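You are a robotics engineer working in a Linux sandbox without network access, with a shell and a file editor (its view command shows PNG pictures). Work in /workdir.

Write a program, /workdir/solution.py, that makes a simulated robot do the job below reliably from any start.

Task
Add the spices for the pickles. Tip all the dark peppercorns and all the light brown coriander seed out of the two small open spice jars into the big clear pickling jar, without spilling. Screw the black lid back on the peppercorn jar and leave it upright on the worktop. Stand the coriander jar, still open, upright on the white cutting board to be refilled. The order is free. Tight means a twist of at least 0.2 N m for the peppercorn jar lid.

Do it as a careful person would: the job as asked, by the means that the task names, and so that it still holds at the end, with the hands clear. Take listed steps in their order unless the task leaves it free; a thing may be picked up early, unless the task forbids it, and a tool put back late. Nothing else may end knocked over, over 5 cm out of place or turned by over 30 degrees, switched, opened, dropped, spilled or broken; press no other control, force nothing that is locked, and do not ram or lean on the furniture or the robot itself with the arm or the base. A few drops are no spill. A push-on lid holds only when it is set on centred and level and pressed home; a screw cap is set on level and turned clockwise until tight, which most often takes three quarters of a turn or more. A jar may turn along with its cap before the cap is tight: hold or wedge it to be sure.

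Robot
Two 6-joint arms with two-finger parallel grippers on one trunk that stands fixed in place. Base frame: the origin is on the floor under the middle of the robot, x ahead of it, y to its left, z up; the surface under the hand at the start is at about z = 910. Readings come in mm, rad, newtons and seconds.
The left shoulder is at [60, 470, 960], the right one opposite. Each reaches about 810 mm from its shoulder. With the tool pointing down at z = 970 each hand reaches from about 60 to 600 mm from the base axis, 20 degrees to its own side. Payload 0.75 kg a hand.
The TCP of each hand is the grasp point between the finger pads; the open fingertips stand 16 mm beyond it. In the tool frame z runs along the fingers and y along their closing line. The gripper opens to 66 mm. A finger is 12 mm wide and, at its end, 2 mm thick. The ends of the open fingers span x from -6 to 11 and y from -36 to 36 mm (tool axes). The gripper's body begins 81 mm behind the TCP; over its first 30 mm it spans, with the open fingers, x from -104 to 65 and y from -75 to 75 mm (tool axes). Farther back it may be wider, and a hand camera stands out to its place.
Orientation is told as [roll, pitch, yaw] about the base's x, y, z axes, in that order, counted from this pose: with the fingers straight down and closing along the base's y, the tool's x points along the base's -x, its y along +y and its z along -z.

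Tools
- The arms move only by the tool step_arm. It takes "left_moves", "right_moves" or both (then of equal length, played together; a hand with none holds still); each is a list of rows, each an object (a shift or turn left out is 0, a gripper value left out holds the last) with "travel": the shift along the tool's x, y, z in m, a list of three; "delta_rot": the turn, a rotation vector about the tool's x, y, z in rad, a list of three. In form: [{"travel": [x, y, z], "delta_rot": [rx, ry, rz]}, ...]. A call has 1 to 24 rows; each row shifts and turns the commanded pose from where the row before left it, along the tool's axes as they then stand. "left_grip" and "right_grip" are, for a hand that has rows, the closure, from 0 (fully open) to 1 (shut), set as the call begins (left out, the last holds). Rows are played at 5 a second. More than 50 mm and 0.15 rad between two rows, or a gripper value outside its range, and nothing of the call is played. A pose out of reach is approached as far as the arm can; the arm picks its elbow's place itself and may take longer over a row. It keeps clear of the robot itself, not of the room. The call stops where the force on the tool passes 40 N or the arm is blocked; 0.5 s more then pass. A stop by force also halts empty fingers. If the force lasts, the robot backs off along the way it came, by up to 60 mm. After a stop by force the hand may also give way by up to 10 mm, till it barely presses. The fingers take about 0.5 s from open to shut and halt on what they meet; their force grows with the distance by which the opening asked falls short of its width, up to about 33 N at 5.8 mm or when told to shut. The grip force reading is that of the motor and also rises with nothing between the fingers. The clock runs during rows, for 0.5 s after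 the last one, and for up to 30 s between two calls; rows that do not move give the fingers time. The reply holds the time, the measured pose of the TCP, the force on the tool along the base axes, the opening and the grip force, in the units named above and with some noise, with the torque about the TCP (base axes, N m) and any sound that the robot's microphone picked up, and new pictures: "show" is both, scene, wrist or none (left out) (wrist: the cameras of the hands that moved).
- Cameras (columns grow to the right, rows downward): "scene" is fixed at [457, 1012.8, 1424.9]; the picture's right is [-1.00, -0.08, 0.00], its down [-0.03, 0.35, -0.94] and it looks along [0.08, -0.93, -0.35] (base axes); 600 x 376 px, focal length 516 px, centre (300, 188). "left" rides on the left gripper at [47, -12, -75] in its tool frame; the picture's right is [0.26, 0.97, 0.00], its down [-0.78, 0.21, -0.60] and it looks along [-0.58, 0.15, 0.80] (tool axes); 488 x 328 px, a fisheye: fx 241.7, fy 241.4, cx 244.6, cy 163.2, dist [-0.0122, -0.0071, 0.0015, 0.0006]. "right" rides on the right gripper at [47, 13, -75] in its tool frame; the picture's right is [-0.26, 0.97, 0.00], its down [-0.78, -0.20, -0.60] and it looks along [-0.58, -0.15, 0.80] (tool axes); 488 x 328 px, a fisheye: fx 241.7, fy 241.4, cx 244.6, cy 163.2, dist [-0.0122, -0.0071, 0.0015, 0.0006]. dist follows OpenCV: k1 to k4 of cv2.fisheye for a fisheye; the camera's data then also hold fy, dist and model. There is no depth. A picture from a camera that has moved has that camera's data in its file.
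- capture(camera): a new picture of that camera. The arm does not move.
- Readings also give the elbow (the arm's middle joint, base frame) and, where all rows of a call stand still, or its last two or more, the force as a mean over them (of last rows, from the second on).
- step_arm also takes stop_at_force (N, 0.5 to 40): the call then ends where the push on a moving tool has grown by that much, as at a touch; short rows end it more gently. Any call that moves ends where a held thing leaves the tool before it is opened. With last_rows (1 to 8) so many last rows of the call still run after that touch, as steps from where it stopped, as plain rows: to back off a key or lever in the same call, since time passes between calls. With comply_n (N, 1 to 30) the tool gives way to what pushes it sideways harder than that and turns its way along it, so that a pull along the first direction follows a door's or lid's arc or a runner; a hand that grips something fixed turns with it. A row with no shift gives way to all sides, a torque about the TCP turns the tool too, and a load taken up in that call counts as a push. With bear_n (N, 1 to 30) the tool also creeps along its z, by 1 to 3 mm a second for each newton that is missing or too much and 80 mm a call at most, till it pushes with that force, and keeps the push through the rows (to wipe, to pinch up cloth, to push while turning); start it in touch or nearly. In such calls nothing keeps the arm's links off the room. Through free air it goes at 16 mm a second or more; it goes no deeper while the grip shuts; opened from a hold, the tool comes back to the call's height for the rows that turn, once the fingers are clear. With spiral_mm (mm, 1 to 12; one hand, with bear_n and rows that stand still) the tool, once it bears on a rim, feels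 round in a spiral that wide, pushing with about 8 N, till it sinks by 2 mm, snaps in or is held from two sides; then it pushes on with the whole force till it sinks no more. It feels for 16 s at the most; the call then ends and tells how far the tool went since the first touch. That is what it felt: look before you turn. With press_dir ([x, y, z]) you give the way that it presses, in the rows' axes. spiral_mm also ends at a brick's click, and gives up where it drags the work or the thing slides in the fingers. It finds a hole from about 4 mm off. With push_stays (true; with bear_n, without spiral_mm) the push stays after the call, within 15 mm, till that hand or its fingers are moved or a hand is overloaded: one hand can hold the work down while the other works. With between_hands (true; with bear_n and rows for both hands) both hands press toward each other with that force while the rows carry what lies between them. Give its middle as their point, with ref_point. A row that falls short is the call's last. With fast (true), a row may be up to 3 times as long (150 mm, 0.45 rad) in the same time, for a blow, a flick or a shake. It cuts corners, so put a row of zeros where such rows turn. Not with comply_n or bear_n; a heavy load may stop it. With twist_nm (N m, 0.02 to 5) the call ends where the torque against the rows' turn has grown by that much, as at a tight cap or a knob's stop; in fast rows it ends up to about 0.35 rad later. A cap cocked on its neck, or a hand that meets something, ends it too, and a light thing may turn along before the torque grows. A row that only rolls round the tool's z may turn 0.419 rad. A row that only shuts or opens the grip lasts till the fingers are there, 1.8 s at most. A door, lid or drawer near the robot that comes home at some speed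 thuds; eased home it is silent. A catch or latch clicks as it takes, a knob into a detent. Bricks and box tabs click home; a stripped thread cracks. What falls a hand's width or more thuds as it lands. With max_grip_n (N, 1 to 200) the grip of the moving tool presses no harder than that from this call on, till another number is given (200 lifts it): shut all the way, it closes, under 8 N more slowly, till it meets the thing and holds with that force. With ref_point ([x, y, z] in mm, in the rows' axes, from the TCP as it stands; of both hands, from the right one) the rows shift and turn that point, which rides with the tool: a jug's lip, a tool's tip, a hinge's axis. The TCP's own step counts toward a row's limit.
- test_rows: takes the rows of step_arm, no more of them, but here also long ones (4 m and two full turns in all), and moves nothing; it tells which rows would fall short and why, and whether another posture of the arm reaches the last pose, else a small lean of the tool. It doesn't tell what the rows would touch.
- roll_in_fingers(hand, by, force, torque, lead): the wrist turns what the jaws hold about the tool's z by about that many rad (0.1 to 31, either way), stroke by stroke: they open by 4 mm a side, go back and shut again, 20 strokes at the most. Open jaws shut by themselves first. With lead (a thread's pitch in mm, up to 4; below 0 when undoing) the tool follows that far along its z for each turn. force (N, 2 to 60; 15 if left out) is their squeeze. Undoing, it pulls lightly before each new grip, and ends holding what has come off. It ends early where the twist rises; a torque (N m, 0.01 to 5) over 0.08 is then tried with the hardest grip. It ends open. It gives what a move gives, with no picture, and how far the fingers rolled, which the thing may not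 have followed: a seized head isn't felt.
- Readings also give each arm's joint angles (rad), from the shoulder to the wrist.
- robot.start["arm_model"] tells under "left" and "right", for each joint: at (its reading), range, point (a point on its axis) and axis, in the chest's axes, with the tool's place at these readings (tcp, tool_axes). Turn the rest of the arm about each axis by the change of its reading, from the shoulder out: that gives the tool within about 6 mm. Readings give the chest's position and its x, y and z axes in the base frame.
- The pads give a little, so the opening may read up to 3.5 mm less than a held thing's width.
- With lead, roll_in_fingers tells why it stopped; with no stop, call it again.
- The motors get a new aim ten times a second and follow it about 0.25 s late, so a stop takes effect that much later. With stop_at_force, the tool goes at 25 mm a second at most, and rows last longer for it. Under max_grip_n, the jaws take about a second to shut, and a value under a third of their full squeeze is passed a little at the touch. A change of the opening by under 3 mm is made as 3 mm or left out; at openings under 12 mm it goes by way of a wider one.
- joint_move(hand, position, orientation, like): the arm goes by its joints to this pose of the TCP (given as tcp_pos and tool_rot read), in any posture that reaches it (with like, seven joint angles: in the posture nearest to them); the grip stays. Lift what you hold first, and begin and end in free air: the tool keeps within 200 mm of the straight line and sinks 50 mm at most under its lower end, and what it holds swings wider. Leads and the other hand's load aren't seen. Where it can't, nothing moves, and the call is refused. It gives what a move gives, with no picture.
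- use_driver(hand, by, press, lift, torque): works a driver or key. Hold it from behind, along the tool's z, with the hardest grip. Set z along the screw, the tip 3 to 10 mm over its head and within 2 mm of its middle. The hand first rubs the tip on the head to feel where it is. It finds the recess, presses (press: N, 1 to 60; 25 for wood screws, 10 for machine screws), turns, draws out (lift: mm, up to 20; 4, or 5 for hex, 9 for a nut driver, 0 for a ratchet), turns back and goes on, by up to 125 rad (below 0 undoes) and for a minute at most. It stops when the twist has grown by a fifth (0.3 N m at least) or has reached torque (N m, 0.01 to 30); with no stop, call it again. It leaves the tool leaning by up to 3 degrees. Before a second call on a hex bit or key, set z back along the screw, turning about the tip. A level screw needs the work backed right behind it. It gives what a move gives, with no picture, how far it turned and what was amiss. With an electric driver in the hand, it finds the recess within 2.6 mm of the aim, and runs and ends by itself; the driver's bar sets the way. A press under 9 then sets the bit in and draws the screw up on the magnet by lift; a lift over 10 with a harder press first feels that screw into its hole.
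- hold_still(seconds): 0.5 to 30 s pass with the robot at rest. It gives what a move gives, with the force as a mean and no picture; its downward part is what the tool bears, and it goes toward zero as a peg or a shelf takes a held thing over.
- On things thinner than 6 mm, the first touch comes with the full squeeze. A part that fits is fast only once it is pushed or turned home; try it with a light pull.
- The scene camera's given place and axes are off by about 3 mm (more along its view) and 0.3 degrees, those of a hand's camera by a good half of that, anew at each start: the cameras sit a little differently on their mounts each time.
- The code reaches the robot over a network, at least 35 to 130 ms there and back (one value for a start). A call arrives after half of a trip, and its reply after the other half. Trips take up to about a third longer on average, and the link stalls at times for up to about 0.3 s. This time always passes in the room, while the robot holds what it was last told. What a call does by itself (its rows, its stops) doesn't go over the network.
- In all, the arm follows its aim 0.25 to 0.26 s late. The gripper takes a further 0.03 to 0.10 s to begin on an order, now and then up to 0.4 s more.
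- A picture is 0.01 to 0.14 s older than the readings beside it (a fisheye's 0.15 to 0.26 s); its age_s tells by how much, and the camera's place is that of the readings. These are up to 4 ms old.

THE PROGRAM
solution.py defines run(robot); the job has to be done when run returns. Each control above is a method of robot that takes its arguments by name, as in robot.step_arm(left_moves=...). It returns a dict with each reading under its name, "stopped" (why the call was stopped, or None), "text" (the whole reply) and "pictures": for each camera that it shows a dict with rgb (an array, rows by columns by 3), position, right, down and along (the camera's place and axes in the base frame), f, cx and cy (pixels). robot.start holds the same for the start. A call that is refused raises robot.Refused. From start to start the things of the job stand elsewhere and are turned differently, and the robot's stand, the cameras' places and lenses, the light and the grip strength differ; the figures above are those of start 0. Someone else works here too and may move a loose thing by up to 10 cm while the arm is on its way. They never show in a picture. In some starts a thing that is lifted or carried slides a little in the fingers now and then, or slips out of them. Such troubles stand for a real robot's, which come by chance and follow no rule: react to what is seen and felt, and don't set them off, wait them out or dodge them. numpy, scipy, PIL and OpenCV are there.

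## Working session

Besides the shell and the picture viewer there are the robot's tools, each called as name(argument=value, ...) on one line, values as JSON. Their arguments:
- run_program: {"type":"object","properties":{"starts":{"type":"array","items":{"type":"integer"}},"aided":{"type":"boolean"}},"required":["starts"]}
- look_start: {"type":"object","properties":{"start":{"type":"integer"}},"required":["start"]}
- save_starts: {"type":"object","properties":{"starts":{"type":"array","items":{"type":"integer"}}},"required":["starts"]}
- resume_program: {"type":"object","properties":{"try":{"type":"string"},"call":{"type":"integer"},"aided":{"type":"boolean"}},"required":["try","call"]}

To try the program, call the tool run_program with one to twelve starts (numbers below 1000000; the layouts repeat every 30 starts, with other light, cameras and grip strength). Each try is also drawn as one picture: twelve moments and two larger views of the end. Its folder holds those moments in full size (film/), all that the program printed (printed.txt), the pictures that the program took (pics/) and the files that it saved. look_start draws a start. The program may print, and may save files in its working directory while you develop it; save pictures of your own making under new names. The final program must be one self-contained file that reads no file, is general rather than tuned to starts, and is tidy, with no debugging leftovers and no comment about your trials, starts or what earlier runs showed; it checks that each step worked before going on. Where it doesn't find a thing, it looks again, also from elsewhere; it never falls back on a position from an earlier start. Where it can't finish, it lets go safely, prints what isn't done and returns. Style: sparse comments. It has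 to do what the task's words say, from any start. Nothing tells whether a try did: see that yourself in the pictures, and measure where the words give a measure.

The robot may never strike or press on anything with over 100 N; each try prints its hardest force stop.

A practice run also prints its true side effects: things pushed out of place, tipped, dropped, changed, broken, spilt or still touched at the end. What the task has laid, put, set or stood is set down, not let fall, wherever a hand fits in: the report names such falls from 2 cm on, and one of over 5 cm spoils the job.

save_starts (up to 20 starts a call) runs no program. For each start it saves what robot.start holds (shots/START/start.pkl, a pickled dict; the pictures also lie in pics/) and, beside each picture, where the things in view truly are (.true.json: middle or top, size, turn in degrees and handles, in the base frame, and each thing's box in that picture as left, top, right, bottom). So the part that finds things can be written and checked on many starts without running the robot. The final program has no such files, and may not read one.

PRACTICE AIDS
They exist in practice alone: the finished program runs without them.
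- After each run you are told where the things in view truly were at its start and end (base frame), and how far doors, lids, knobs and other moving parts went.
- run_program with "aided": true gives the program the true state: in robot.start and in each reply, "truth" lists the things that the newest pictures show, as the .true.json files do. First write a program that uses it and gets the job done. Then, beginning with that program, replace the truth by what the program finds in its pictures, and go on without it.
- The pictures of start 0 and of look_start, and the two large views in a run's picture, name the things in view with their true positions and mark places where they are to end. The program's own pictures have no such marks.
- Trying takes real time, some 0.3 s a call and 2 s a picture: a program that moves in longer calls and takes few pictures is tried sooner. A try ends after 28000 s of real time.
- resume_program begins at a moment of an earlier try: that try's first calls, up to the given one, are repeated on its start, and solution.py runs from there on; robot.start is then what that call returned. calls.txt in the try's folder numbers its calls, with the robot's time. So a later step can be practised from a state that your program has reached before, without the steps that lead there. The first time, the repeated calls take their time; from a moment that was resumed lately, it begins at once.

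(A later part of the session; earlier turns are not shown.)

View /workdir/pics/m0.png

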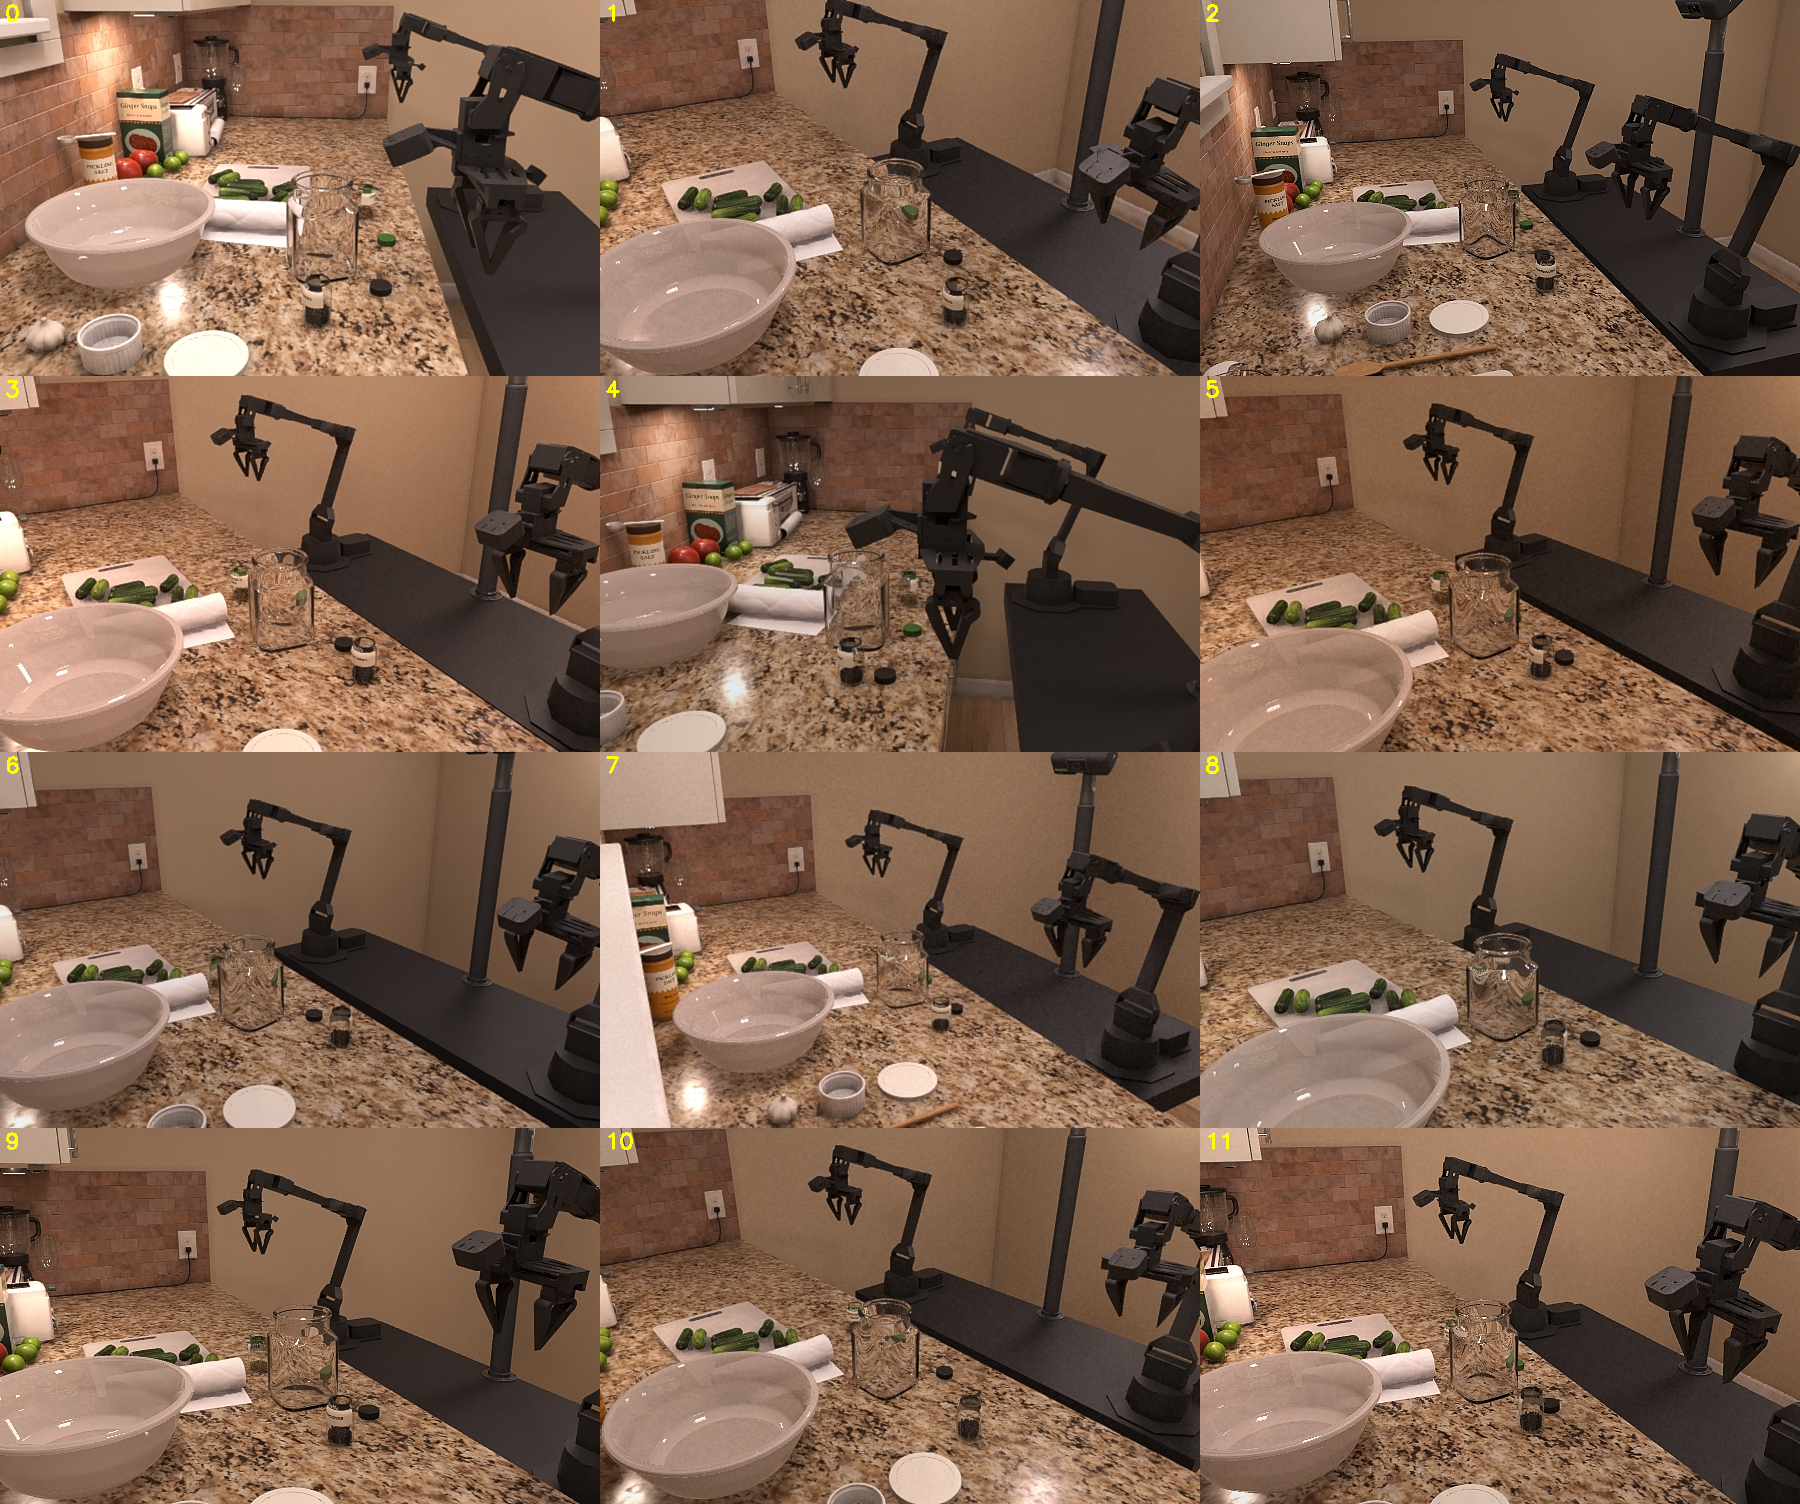

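View /workdir/pics/m1.png

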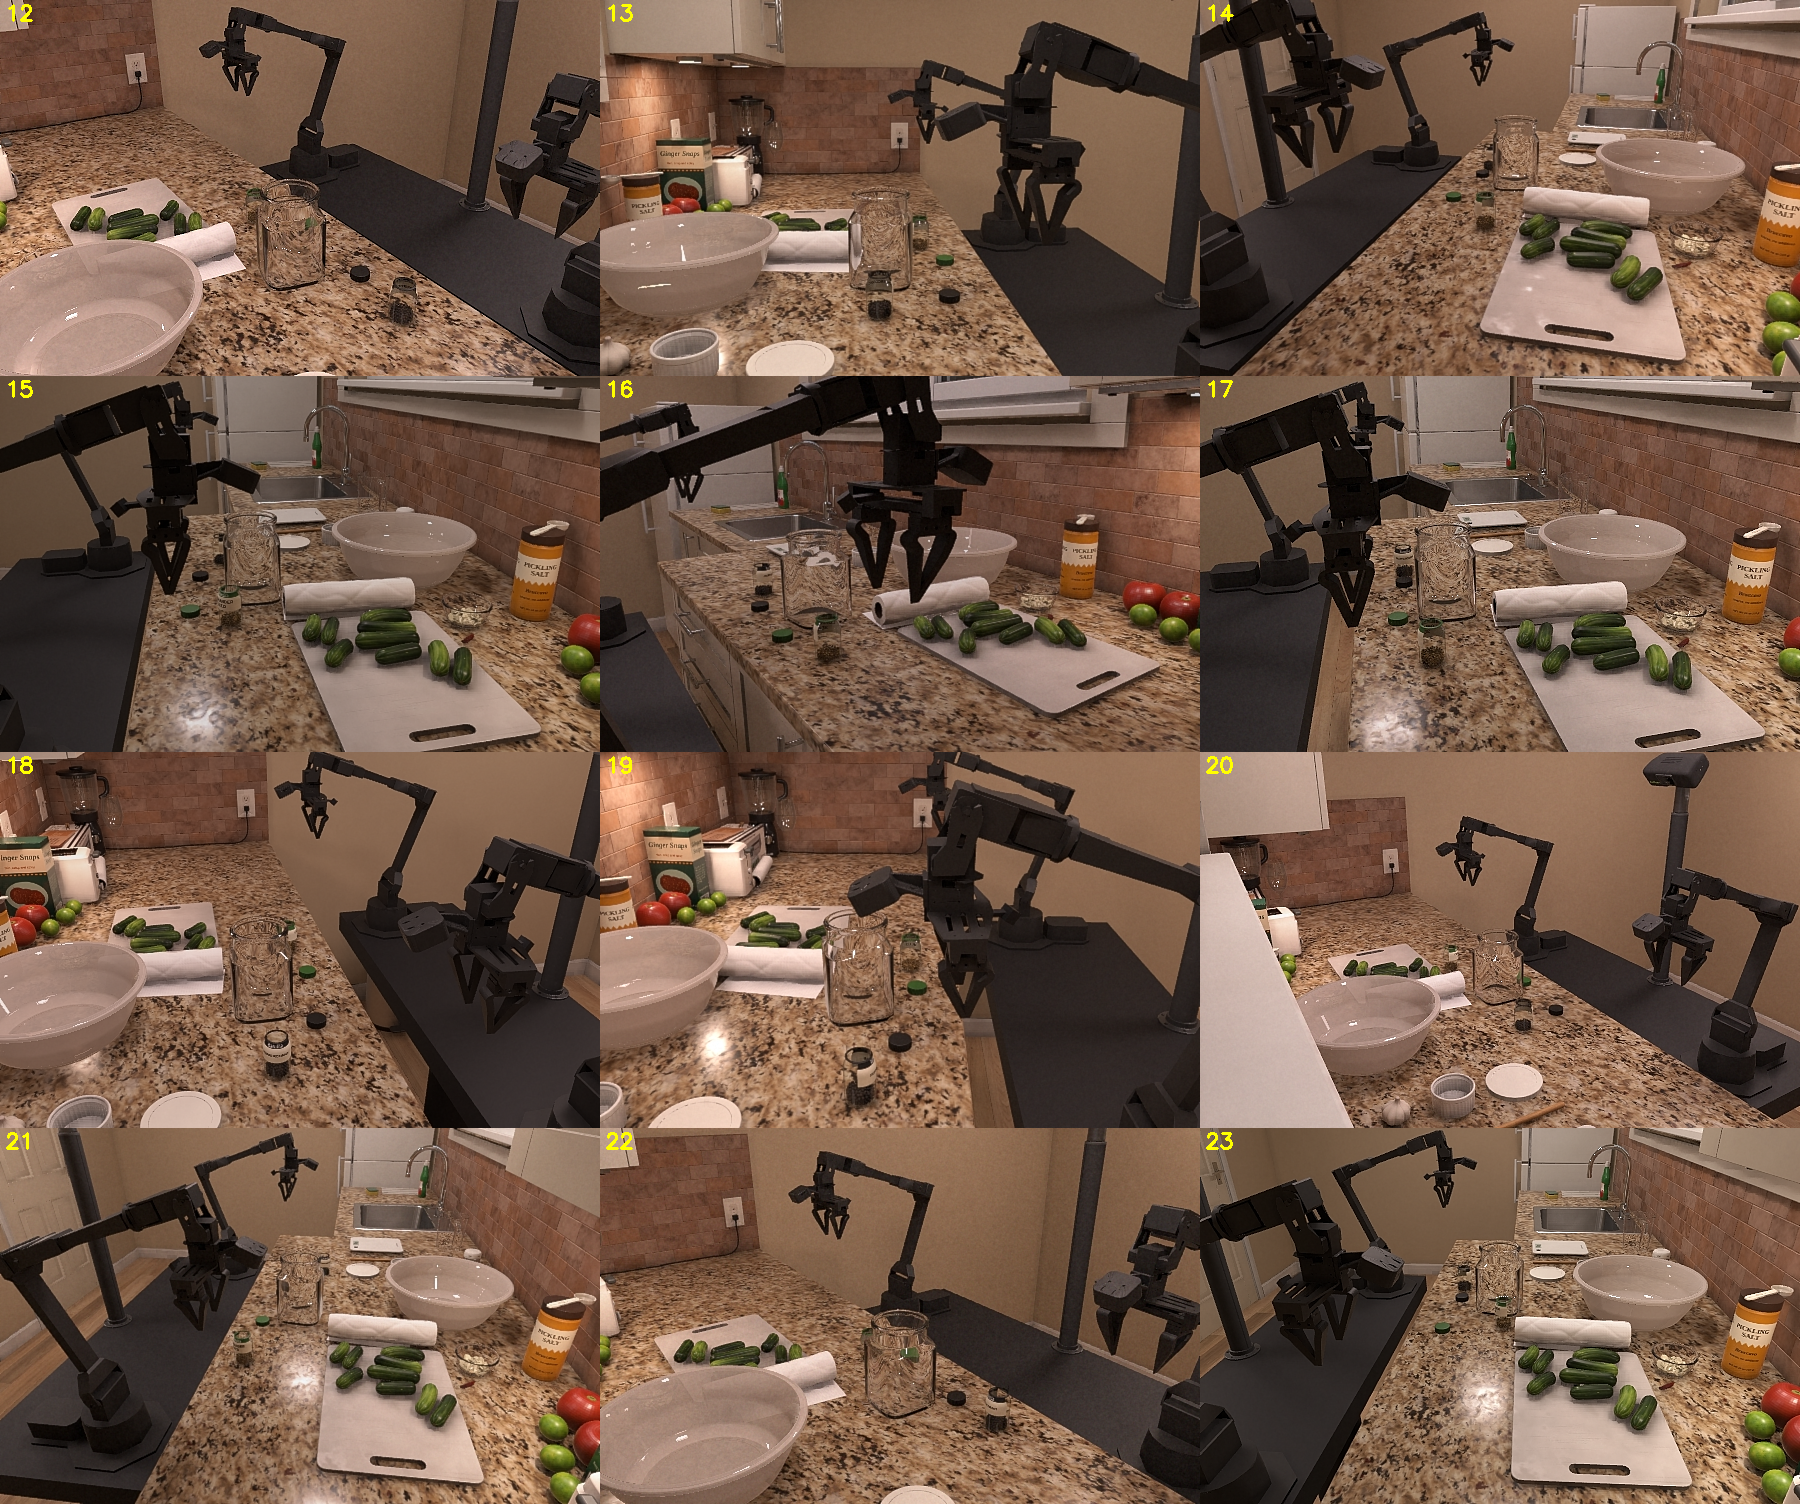

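View /workdir/pics/m2.png

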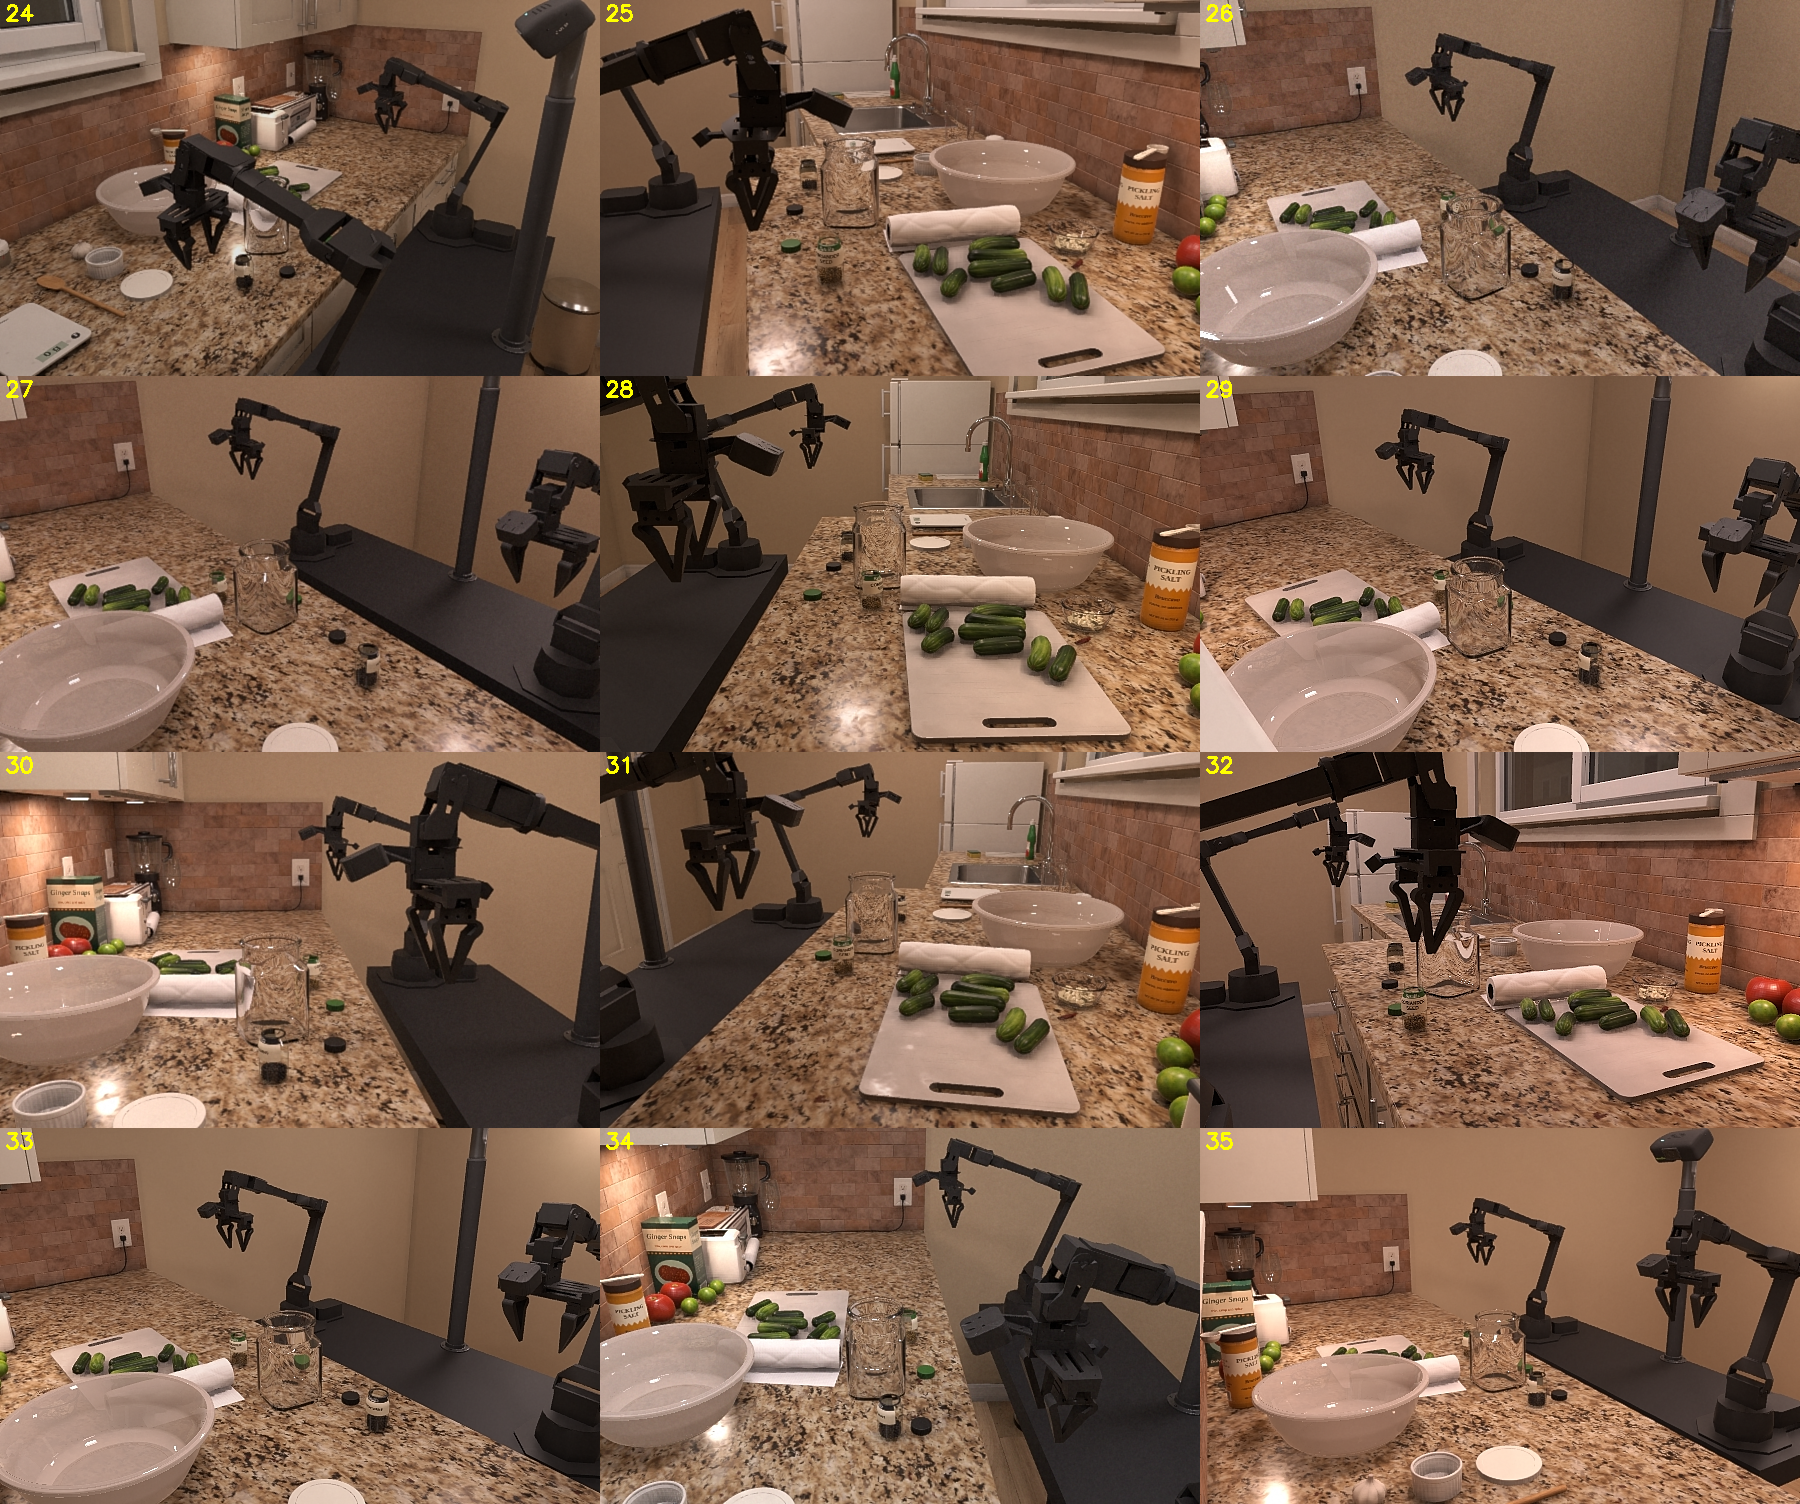

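View /workdir/pics/m3.png

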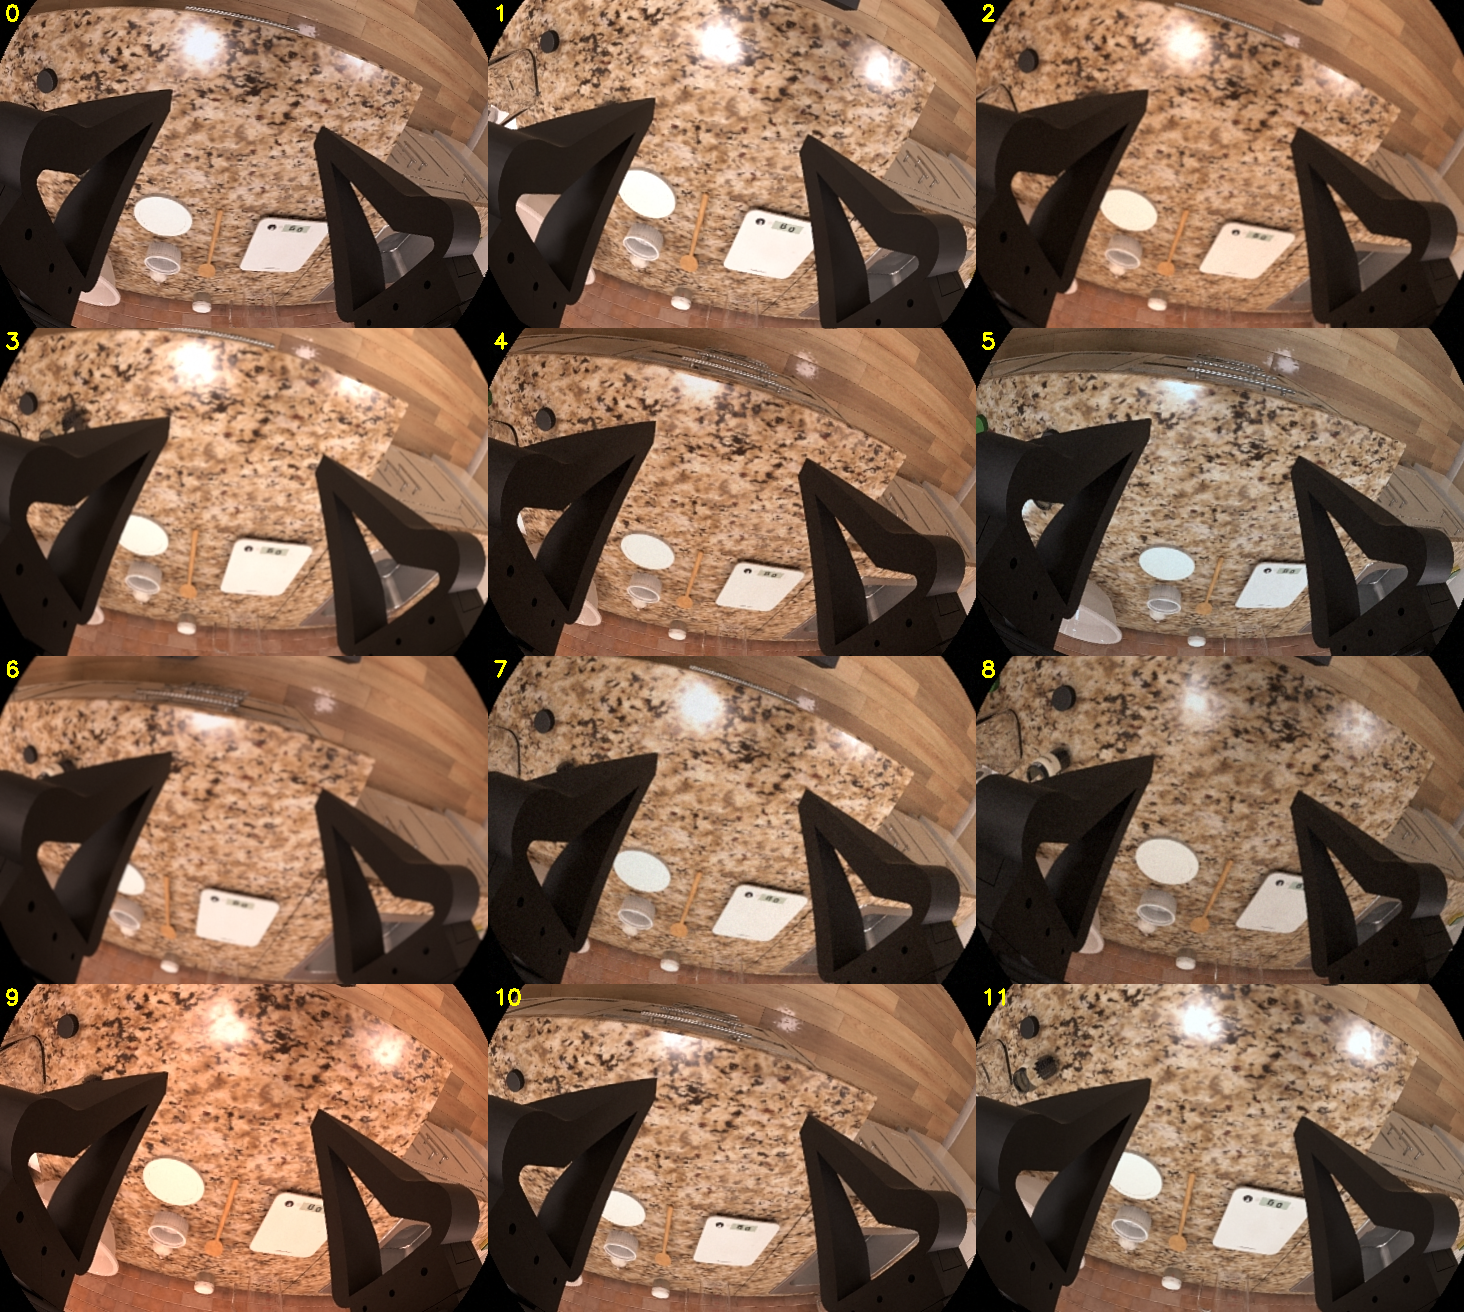

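```bash
cd /workdir; python3 - <<'E'
import json,os,pickle,numpy as np
names={}
for s in sorted(int(d) for d in os.listdir('shots')):
    for c in ['scene','left','right']:
        for t in json.load(open(f'shots/{s}/pics/000_{c}.true.json'))['things']:
            if t['name'] in('cutting board','coriander jar lid','jar lid'): names.setdefault((s,t['name'],'top' in t),t)
for k,t in names.items():
    if k[0]<30: print(k[0],t['name'],t.get('centre'),t.get('top'),t['size'],t['yaw'])
for s in range(6):
    st=pickle.load(open(f'shots/{s}/start.pkl','rb'))
    for c in ['scene','left','right']:
        p=st['pictures'][c]; print(s,c,p['f'],p.get('fy'),p['cx'],p['cy'],p.get('dist'),p['position'],p['along'])
E
```

```text
0 jar lid [650.0, 390.0, 916.0] None [125.0, 125.0, 12.0] -90.0
1 cutting board None [649.0, -360.0, 920.0] [340.0, 260.0] -90.0
1 jar lid [600.0, 340.0, 916.0] None [125.0, 125.0, 12.0] -90.0
1 cutting board [649.0, -379.0, 915.0] None [400.0, 290.0, 10.0] -89.0
2 cutting board None [699.0, -310.0, 920.0] [340.0, 260.0] -90.0
2 jar lid [650.0, 390.0, 916.0] None [125.0, 125.0, 12.0] -90.0
3 cutting board None [699.0, -360.0, 920.0] [340.0, 260.0] -90.0
3 jar lid [650.0, 340.0, 916.0] None [125.0, 125.0, 12.0] -90.0
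4 cutting board None [749.0, -310.0, 920.0] [340.0, 260.0] -90.0
5 cutting board None [749.0, -260.0, 920.0] [340.0, 260.0] -90.0
6 cutting board None [749.0, -460.0, 920.0] [340.0, 260.0] -90.0
6 coriander jar lid [405.0, -180.0, 917.0] None [40.0, 40.0, 15.0] -90.0
7 cutting board None [699.0, -310.0, 920.0] [340.0, 260.0] -90.0
7 jar lid [650.0, 390.0, 916.0] None [125.0, 125.0, 12.0] -90.0
8 jar lid [600.0, 440.0, 916.0] None [125.0, 125.0, 12.0] -90.0
9 jar lid [600.0, 390.0, 916.0] None [125.0, 125.0, 12.0] -90.0
9 cutting board [649.0, -329.0, 915.0] None [400.0, 290.0, 10.0] -89.0
10 cutting board None [749.0, -360.0, 920.0] [340.0, 260.0] -90.0
11 cutting board None [649.0, -360.0, 920.0] [340.0, 260.0] -90.0
11 jar lid [600.0, 340.0, 916.0] None [125.0, 125.0, 12.0] -90.0
11 cutting board [649.0, -379.0, 915.0] None [400.0, 290.0, 10.0] -89.0
12 cutting board None [699.0, -310.0, 920.0] [340.0, 260.0] -90.0
12 jar lid [650.0, 390.0, 916.0] None [125.0, 125.0, 12.0] -90.0
13 cutting board None [649.0, -360.0, 920.0] [340.0, 260.0] -90.0
13 jar lid [600.0, 340.0, 916.0] None [125.0, 125.0, 12.0] -90.0
13 cutting board [649.0, -379.0, 915.0] None [400.0, 290.0, 10.0] -89.0
14 cutting board None [699.0, -310.0, 920.0] [340.0, 260.0] -90.0
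14 jar lid [650.0, 390.0, 916.0] None [125.0, 125.0, 12.0] -90.0
15 cutting board None [649.0, -360.0, 920.0] [340.0, 260.0] -90.0
15 jar lid [600.0, 340.0, 916.0] None [125.0, 125.0, 12.0] -90.0
15 cutting board [649.0, -379.0, 915.0] None [400.0, 290.0, 10.0] -89.0
16 cutting board None [699.0, -260.0, 920.0] [340.0, 260.0] -90.0
16 jar lid [650.0, 440.0, 916.0] None [125.0, 125.0, 12.0] -90.0
17 cutting board None [699.0, -310.0, 920.0] [340.0, 260.0] -90.0
17 jar lid [650.0, 390.0, 916.0] None [125.0, 125.0, 12.0] -90.0
18 cutting board None [749.0, -360.0, 920.0] [340.0, 260.0] -90.0
19 jar lid [650.0, 440.0, 916.0] None [125.0, 125.0, 12.0] -90.0
20 cutting board None [649.0, -360.0, 920.0] [340.0, 260.0] -90.0
20 jar lid [600.0, 340.0, 916.0] None [125.0, 125.0, 12.0] -90.0
20 cutting board [649.0, -379.0, 915.0] None [400.0, 290.0, 10.0] -89.0
21 cutting board None [649.0, -360.0, 920.0] [340.0, 260.0] -90.0
21 jar lid [600.0, 340.0, 916.0] None [125.0, 125.0, 12.0] -90.0
21 cutting board [649.0, -379.0, 915.0] None [400.0, 290.0, 10.0] -89.0
22 cutting board None [649.0, -360.0, 920.0] [340.0, 260.0] -90.0
22 jar lid [600.0, 340.0, 916.0] None [125.0, 125.0, 12.0] -90.0
22 cutting board [649.0, -379.0, 915.0] None [400.0, 290.0, 10.0] -89.0
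23 cutting board None [699.0, -260.0, 920.0] [340.0, 260.0] -90.0
23 jar lid [650.0, 440.0, 916.0] None [125.0, 125.0, 12.0] -90.0
24 cutting board None [649.0, -360.0, 920.0] [340.0, 260.0] -90.0
24 jar lid [600.0, 340.0, 916.0] None [125.0, 125.0, 12.0] -90.0
24 cutting board [649.0, -379.0, 915.0] None [400.0, 290.0, 10.0] -89.0
25 cutting board None [699.0, -360.0, 920.0] [340.0, 260.0] -90.0
25 jar lid [650.0, 340.0, 916.0] None [125.0, 125.0, 12.0] -90.0
26 cutting board None [649.0, -460.0, 920.0] [340.0, 260.0] -90.0
26 coriander jar lid [305.0, -180.0, 917.0] None [40.0, 40.0, 15.0] -90.0
26 cutting board [649.0, -479.0, 915.0] None [400.0, 290.0, 10.0] -89.0
26 jar lid [600.0, 240.0, 916.0] None [125.0, 125.0, 12.0] -90.0
27 cutting board None [749.0, -360.0, 920.0] [340.0, 260.0] -90.0
28 cutting board None [699.0, -260.0, 920.0] [340.0, 260.0] -90.0
28 jar lid [650.0, 440.0, 916.0] None [125.0, 125.0, 12.0] -90.0
29 cutting board None [649.0, -360.0, 920.0] [340.0, 260.0] -90.0
29 jar lid [600.0, 340.0, 916.0] None [125.0, 125.0, 12.0] -90.0
29 cutting board [649.0, -379.0, 915.0] None [400.0, 290.0, 10.0] -89.0
0 scene 516.5 None 300.0 188.0 None [ 457.  1012.8 1424.9] [ 0.0766 -0.9336 -0.35  ]
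0 left 241.7 241.4 244.6 163.2 [-0.0122 -0.0071  0.0015  0.0006] [ 253.6  456.5 1234.9] [ 0.5727  0.1543 -0.8051]
0 right 241.7 241.4 244.6 163.2 [-0.0122 -0.0071  0.0015  0.0006] [ 253.4 -457.8 1234.2] [ 0.5722 -0.1533 -0.8056]
1 scene 516.5 None 300.0 188.0 None [ 909.2  837.7 1543.7] [-0.468  -0.7625 -0.4467]
1 left 241.7 241.4 244.6 163.2 [-0.0122 -0.0071  0.0015  0.0006] [ 254.4  458.4 1234.5] [ 0.5697  0.1525 -0.8076]
1 right 241.7 241.4 244.6 163.2 [-0.0122 -0.0071  0.0015  0.0006] [ 254.3 -457.7 1234.2] [ 0.5706 -0.1554 -0.8064]
2 scene 516.5 None 300.0 188.0 None [ 831.2 1305.9 1531.9] [-0.2624 -0.905  -0.3347]
2 left 241.7 241.4 244.6 163.2 [-0.0122 -0.0071  0.0015  0.0006] [ 253.8  457.  1234.4] [ 0.5705  0.1533 -0.8069]
2 right 241.7 241.4 244.6 163.2 [-0.0122 -0.0071  0.0015  0.0006] [ 253.2 -457.8 1234.6] [ 0.5737 -0.1543 -0.8045]
3 scene 516.5 None 300.0 188.0 None [ 936.1  880.1 1495.6] [-0.471  -0.7936 -0.3852]
3 left 241.7 241.4 244.6 163.2 [-0.0122 -0.0071  0.0015  0.0006] [ 254.3  457.3 1234.6] [ 0.5716  0.1547 -0.8058]
3 right 241.7 241.4 244.6 163.2 [-0.0122 -0.0071  0.0015  0.0006] [ 253.8 -458.  1234.4] [ 0.5719 -0.1559 -0.8053]
4 scene 516.5 None 300.0 188.0 None [ 277.1  988.9 1402.1] [ 0.1447 -0.9414 -0.3047]
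4 left 241.7 241.4 244.6 163.2 [-0.0122 -0.0071  0.0015  0.0006] [ 253.7  458.5 1233.9] [ 0.5696  0.1524 -0.8076]
4 right 241.7 241.4 244.6 163.2 [-0.0122 -0.0071  0.0015  0.0006] [ 254.1 -456.9 1233.9] [ 0.5718 -0.1497 -0.8066]
5 scene 479.9 None 300.0 188.0 None [1057.5  814.1 1468.4] [-0.5628 -0.7392 -0.3699]
5 left 241.7 241.4 244.6 163.2 [-0.0122 -0.0071  0.0015  0.0006] [ 253.4  456.8 1234.9] [ 0.5709  0.1552 -0.8062]
5 right 241.7 241.4 244.6 163.2 [-0.0122 -0.0071  0.0015  0.0006] [ 253.1 -456.8 1234.2] [ 0.5704 -0.1516 -0.8073]
```

```bash
mkdir -p /workdir/dev && cd /workdir/dev && cat > kin.py <<'E'
import math
import numpy as np
import cv2
from scipy.spatial.transform import Rotation

R_DOWN = np.diag([-1.0, 1.0, -1.0])
UP = np.array([0.0, 0.0, 1.0])


def unit(v):
    v = np.asarray(v, float)
    return v / np.linalg.norm(v)


def rot(v):
    return cv2.Rodrigues(np.asarray(v, float).reshape(3, 1))[0]


def rotvec(R):
    return Rotation.from_matrix(R).as_rotvec()


def pose(R, p):
    T = np.eye(4)
    T[:3, :3] = R
    T[:3, 3] = p
    return T


def inv(T):
    return pose(T[:3, :3].T, -T[:3, :3].T @ T[:3, 3])


def apply(T, pts):
    return np.asarray(pts, float) @ T[:3, :3].T + T[:3, 3]


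def read_pose(reply, hand):
    R = Rotation.from_euler("xyz", reply[hand + "_tool_rot"]).as_matrix() @ R_DOWN
    return pose(R, reply[hand + "_tcp_pos"])


def tool_frame(azimuth, dip, roll=0.0):
    """Fingers point toward `azimuth`, `dip` below level; roll 0 has the camera underneath."""
    return rot(UP * azimuth) @ rot([0, dip - math.pi / 2, 0]) @ R_DOWN @ rot([0, 0, roll])


class Chain:
    def __init__(self, model, chest):
        self.keep = [i for i, a in enumerate(model["axis"]) if np.linalg.norm(a) > 0.5]
        self.at = np.array(model["at"])[self.keep]
        self.range = np.array(model["range"])[self.keep]
        self.point = np.array(model["point"])[self.keep] + chest
        self.axis = np.array([unit(model["axis"][i]) for i in self.keep])
        u, _, vt = np.linalg.svd(np.array(model["tool_axes"]).T)
        self.home = pose(u @ vt, np.array(model["tcp"]) + chest)

    def forward(self, q):
        R, t = np.eye(3), np.zeros(3)
        points, axes = [], []
        for p, a, d in zip(self.point, self.axis, q - self.at):
            points.append(R @ p + t)
            axes.append(R @ a)
            Rj = rot(a * d)
            t = t + R @ (p - Rj @ p)
            R = R @ Rj
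        return pose(R, t) @ self.home, np.array(points), np.array(axes)

    def solve(self, T, q, steps=40):
        q = np.array(q, float)
        for _ in range(steps):
            F, points, axes = self.forward(q)
            e = np.r_[T[:3, 3] - F[:3, 3], 200 * rotvec(T[:3, :3] @ F[:3, :3].T)]
            if np.abs(e).max() < 0.05:
                break
            J = np.vstack([np.cross(axes, F[:3, 3] - points).T, 200 * axes.T])
            dq = np.linalg.solve(J.T @ J + 25 * np.eye(6), J.T @ e)
            q = np.clip(q + dq * min(1, 0.4 / np.abs(dq).max()), *self.range.T)
        return q, float(np.abs(e).max())
E
cat > exp1.py <<'E'
import pickle, time
LOG=[]
def run(robot):
    st=robot.start
    ch={h:Chain(st['arm_model'][h],np.array(st['chest position'])) for h in('left','right')}
    cmd={h:read_pose(st,h) for h in ch}
    last=[st]
    def keep(r,tag):
        LOG.append((tag,{h:cmd[h].copy() for h in cmd},dict(r))); last[0]=r
    keep(st,'start')
    def move(h,T,grip=None,show='wrist',tag=''):
        A=cmd[h]; rv=rotvec(A[:3,:3].T@T[:3,:3]); d=T[:3,3]-A[:3,3]
        n=int(max(1,np.ceil(np.linalg.norm(d)/35),np.ceil(np.linalg.norm(rv)/0.12)))
        rows=[];P=A
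        for i in range(1,n+1):
            Q=pose(A[:3,:3]@rot(rv*i/n),A[:3,3]+d*i/n); D=inv(P)@Q; P=Q
            rows.append({'travel':(D[:3,3]/1000).tolist(),'delta_rot':rotvec(D[:3,:3]).tolist()})
        rows+=[{}]*2
        while rows:
            kw={h+'_moves':rows[:24]}; rows=rows[24:]
            if grip is not None: kw[h+'_grip']=grip
            if not rows and show: kw['show']=show
            r=robot.step_arm(**kw)
        cmd[h]=T; M=read_pose(r,h)
        print(tag,h,'t',r['t'],'err',(M[:3,3]-T[:3,3]).round(1),np.degrees(rotvec(M[:3,:3]@T[:3,:3].T)).round(1),r['stopped'],r[h+'_joint angles'],r[h+'_wrist_force'])
        keep(r,tag); return r
    rad=math.radians
    for h,s in(('left',1),('right',-1)):
        home=cmd[h].copy()
        r=move(h,pose(tool_frame(-s*0.3,rad(90)),[330,s*380,1200]),tag='a'); print(r['text'])
        move(h,pose(tool_frame(-s*0.6,rad(80)),[360,s*260,1220]),tag='b')
        move(h,pose(tool_frame(-s*0.9,rad(75)),[330,s*140,1230]),tag='c')
        move(h,pose(tool_frame(-s*0.9,rad(75)),[330,s*140,1230]),grip=1,tag='c closed')
        move(h,pose(tool_frame(-s*0.7,rad(70)),[470,s*120,1230]),grip=0,tag='d')
        move(h,pose(tool_frame(-s*0.6,rad(60)),[360,s*260,1200]),tag='e')
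        move(h,pose(tool_frame(-s*0.6,rad(60),s*rad(90)),[360,s*260,1200]),tag='f')
        move(h,pose(tool_frame(-s*0.6,rad(60),s*rad(170)),[360,s*260,1200]),tag='g')
        move(h,pose(tool_frame(-s*0.7,rad(35),s*rad(170)),[380,s*240,1150]),tag='h',show='both')
        move(h,pose(tool_frame(-s*0.7,rad(35),s*rad(170)),[420,s*280,1080]),tag='i')
        move(h,pose(tool_frame(-s*0.6,rad(60),s*rad(90)),[360,s*300,1200]),tag='j')
        move(h,home,tag='home')
    pickle.dump(LOG,open('log.pkl','wb'))
E
cat kin.py exp1.py > ../solution.py
```

```text
(no output)
```

run_program(starts=[0], aided=true)

```text
start 0: the program ran to its end; ended at 45 s after 24 calls; force stops 0; side effects: none; picture: runs/003_start0/film.png
truly, at the start (base frame, mm): peppercorn jar middle [492.0, 271.0, 956.0], turned 98.0 degrees; pickling jar middle [494.0, 95.0, 1005.0], turned -160.0 degrees; coriander jar middle [398.0, -175.0, 956.0], turned -99.0 degrees; peppercorn jar lid middle [380.0, 170.0, 917.0], turned -90.0 degrees; pickling cucumber middle [610.0, -287.0, 934.0], turned -132.0 degrees; top drawer middle [509.0, 478.0, 784.0], slid to 0.0 (shut 0.0, open 475.0); jar lid middle [650.0, 390.0, 916.0], turned -90.0 degrees
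truly, at the end (base frame, mm): peppercorn jar middle [492.0, 271.0, 956.0], turned 98.0 degrees; pickling jar middle [494.0, 95.0, 1005.0], turned -160.0 degrees; coriander jar middle [398.0, -175.0, 956.0], turned -99.0 degrees; cutting board top [699.0, -310.0, 920.0], turned -90.0 degrees; peppercorn jar lid middle [380.0, 170.0, 917.0], turned -90.0 degrees
truly, parts that move: top drawer slides from 0 (shut) to 475 (open) mm: 0 at the start, 0 to 0 on the way, 0 at the end
None [0.878, -0.11, 0.0, 0.857, -0.222, 2.19, -1.702] [7.9, -10.9, 17.8]
a right t 24.2 err [-2.8  0.7  0.6] [ 0.  -0.4 -0.1] None [0.328, -0.154, 0.0, 1.258, -0.002, 2.032, 0.03] [-9.1, -4.7, -12.7]
t: 24.2
left_tcp_pos: [258.5, 287.2, 1292.1]
left_tool_rot: [0.195, 0.176, -2.412]
left_wrist_force: [7.4, -9.4, 15.9]
left_mean force: [7.81, -9.57, 16.33]
left_ft_torque: [-0.11, 0.04, -0.11]
left_gripper_width: 66.0
left_finger_force: 0.0
left_joint angles: [0.878, -0.11, 0.0, 0.857, -0.223, 2.19, -1.702]
left_elbow: [77.0, 450.0, 1265.0]
right_tcp_pos: [327.2, -379.3, 1200.6]
right_tool_rot: [-0.002, -0.007, 0.298]
right_wrist_force: [-9.1, -4.7, -12.7]
right_mean force: [-8.84, -3.65, -11.82]
right_ft_torque: [0.22, -0.43, -0.01]
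right_gripper_width: 66.0
right_finger_force: 0.0
right_joint angles: [0.328, -0.154, 0.0, 1.258, -0.002, 2.032, 0.03]
right_elbow: [71.9, -465.9, 1266.2]
right joints allow a turn about the tool's z of: [2.967, -2.967]
chest position: [-0.0, 0.0, 960.0]
chest axes: [[1.0, 0.0, 0.0], [0.0, 1.0, 0.0], [0.0, 0.0, 1.0]]
b right t 25.9 err [-1.3 -1.8 -0.3] [-0.6  0.4 -0.3] None [0.614, 0.065, 0.0, 0.937, -0.009, 1.977, 0.014] [-10.9, -9.9, -12.7]
c right t 27.7 err [ 0.3  0.1 -0.5] [-0.5 -0.2 -0.3] None [0.888, 0.309, 0.0, 0.553, -0.007, 2.023, -0.012] [-12.7, -16.2, -20.0]
c closed right t 29.2 err [ 0.   0.6 -0.6] [-0.5 -0.2 -0.1] None [0.888, 0.311, 0.0, 0.553, -0.007, 2.023, -0.016] [-0.3, -1.6, 2.4]
d right t 30.3 err [-114.1  -14.4   -1.9] [-3.5  2.6  9.4] None [0.852, 0.489, 0.0, 0.243, -0.009, 2.138, -0.021] [-1.1, -0.3, 1.9]
e right t 32.6 err [-89.  -30.8   7.8] [-3.7  3.4  9.4] None [0.688, -0.449, 0.0, 1.562, 0.021, 1.593, -0.077] [6.5, 6.2, 11.1]
f right t 36.3 err [-88.9 -32.1   7.2] [-3.4  3.2  9.2] None [0.684, -0.457, 0.0, 1.571, 0.021, 1.583, -1.646] [3.5, 4.0, 5.0]
g right t 39.7 err [-89.3 -32.1   7.4] [-3.6  3.1  8.8] None [0.691, -0.457, 0.0, 1.573, 0.014, 1.583, -3.032] [5.2, 1.8, 2.6]
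h right t 40.6 err [-106.5  -45.2   44.4] [-16.5  16.8   4.4] None [0.688, -0.524, 0.0, 1.7, 0.038, 1.419, -3.061] [5.9, 6.9, 10.7]
i right t 41.4 err [-146.3   -5.9  112.1] [-16.4  17.    4.3] None [0.682, -0.527, 0.0, 1.71, 0.04, 1.412, -3.061] [5.3, 6.2, 9.8]
j right t 44.1 err [-106.6   21.3   95.9] [-20.2   6.1  21.7] None [0.883, -0.101, 0.0, 0.827, -0.173, 2.19, -1.833] [-6.5, -8.0, -20.1]
home right t 45.1 err [-43.  183.8 133.8] [-17.1  -9.3 138.8] None [0.881, -0.11, 0.0, 0.855, -0.222, 2.192, -1.702] [7.6, 10.6, 15.0]
```

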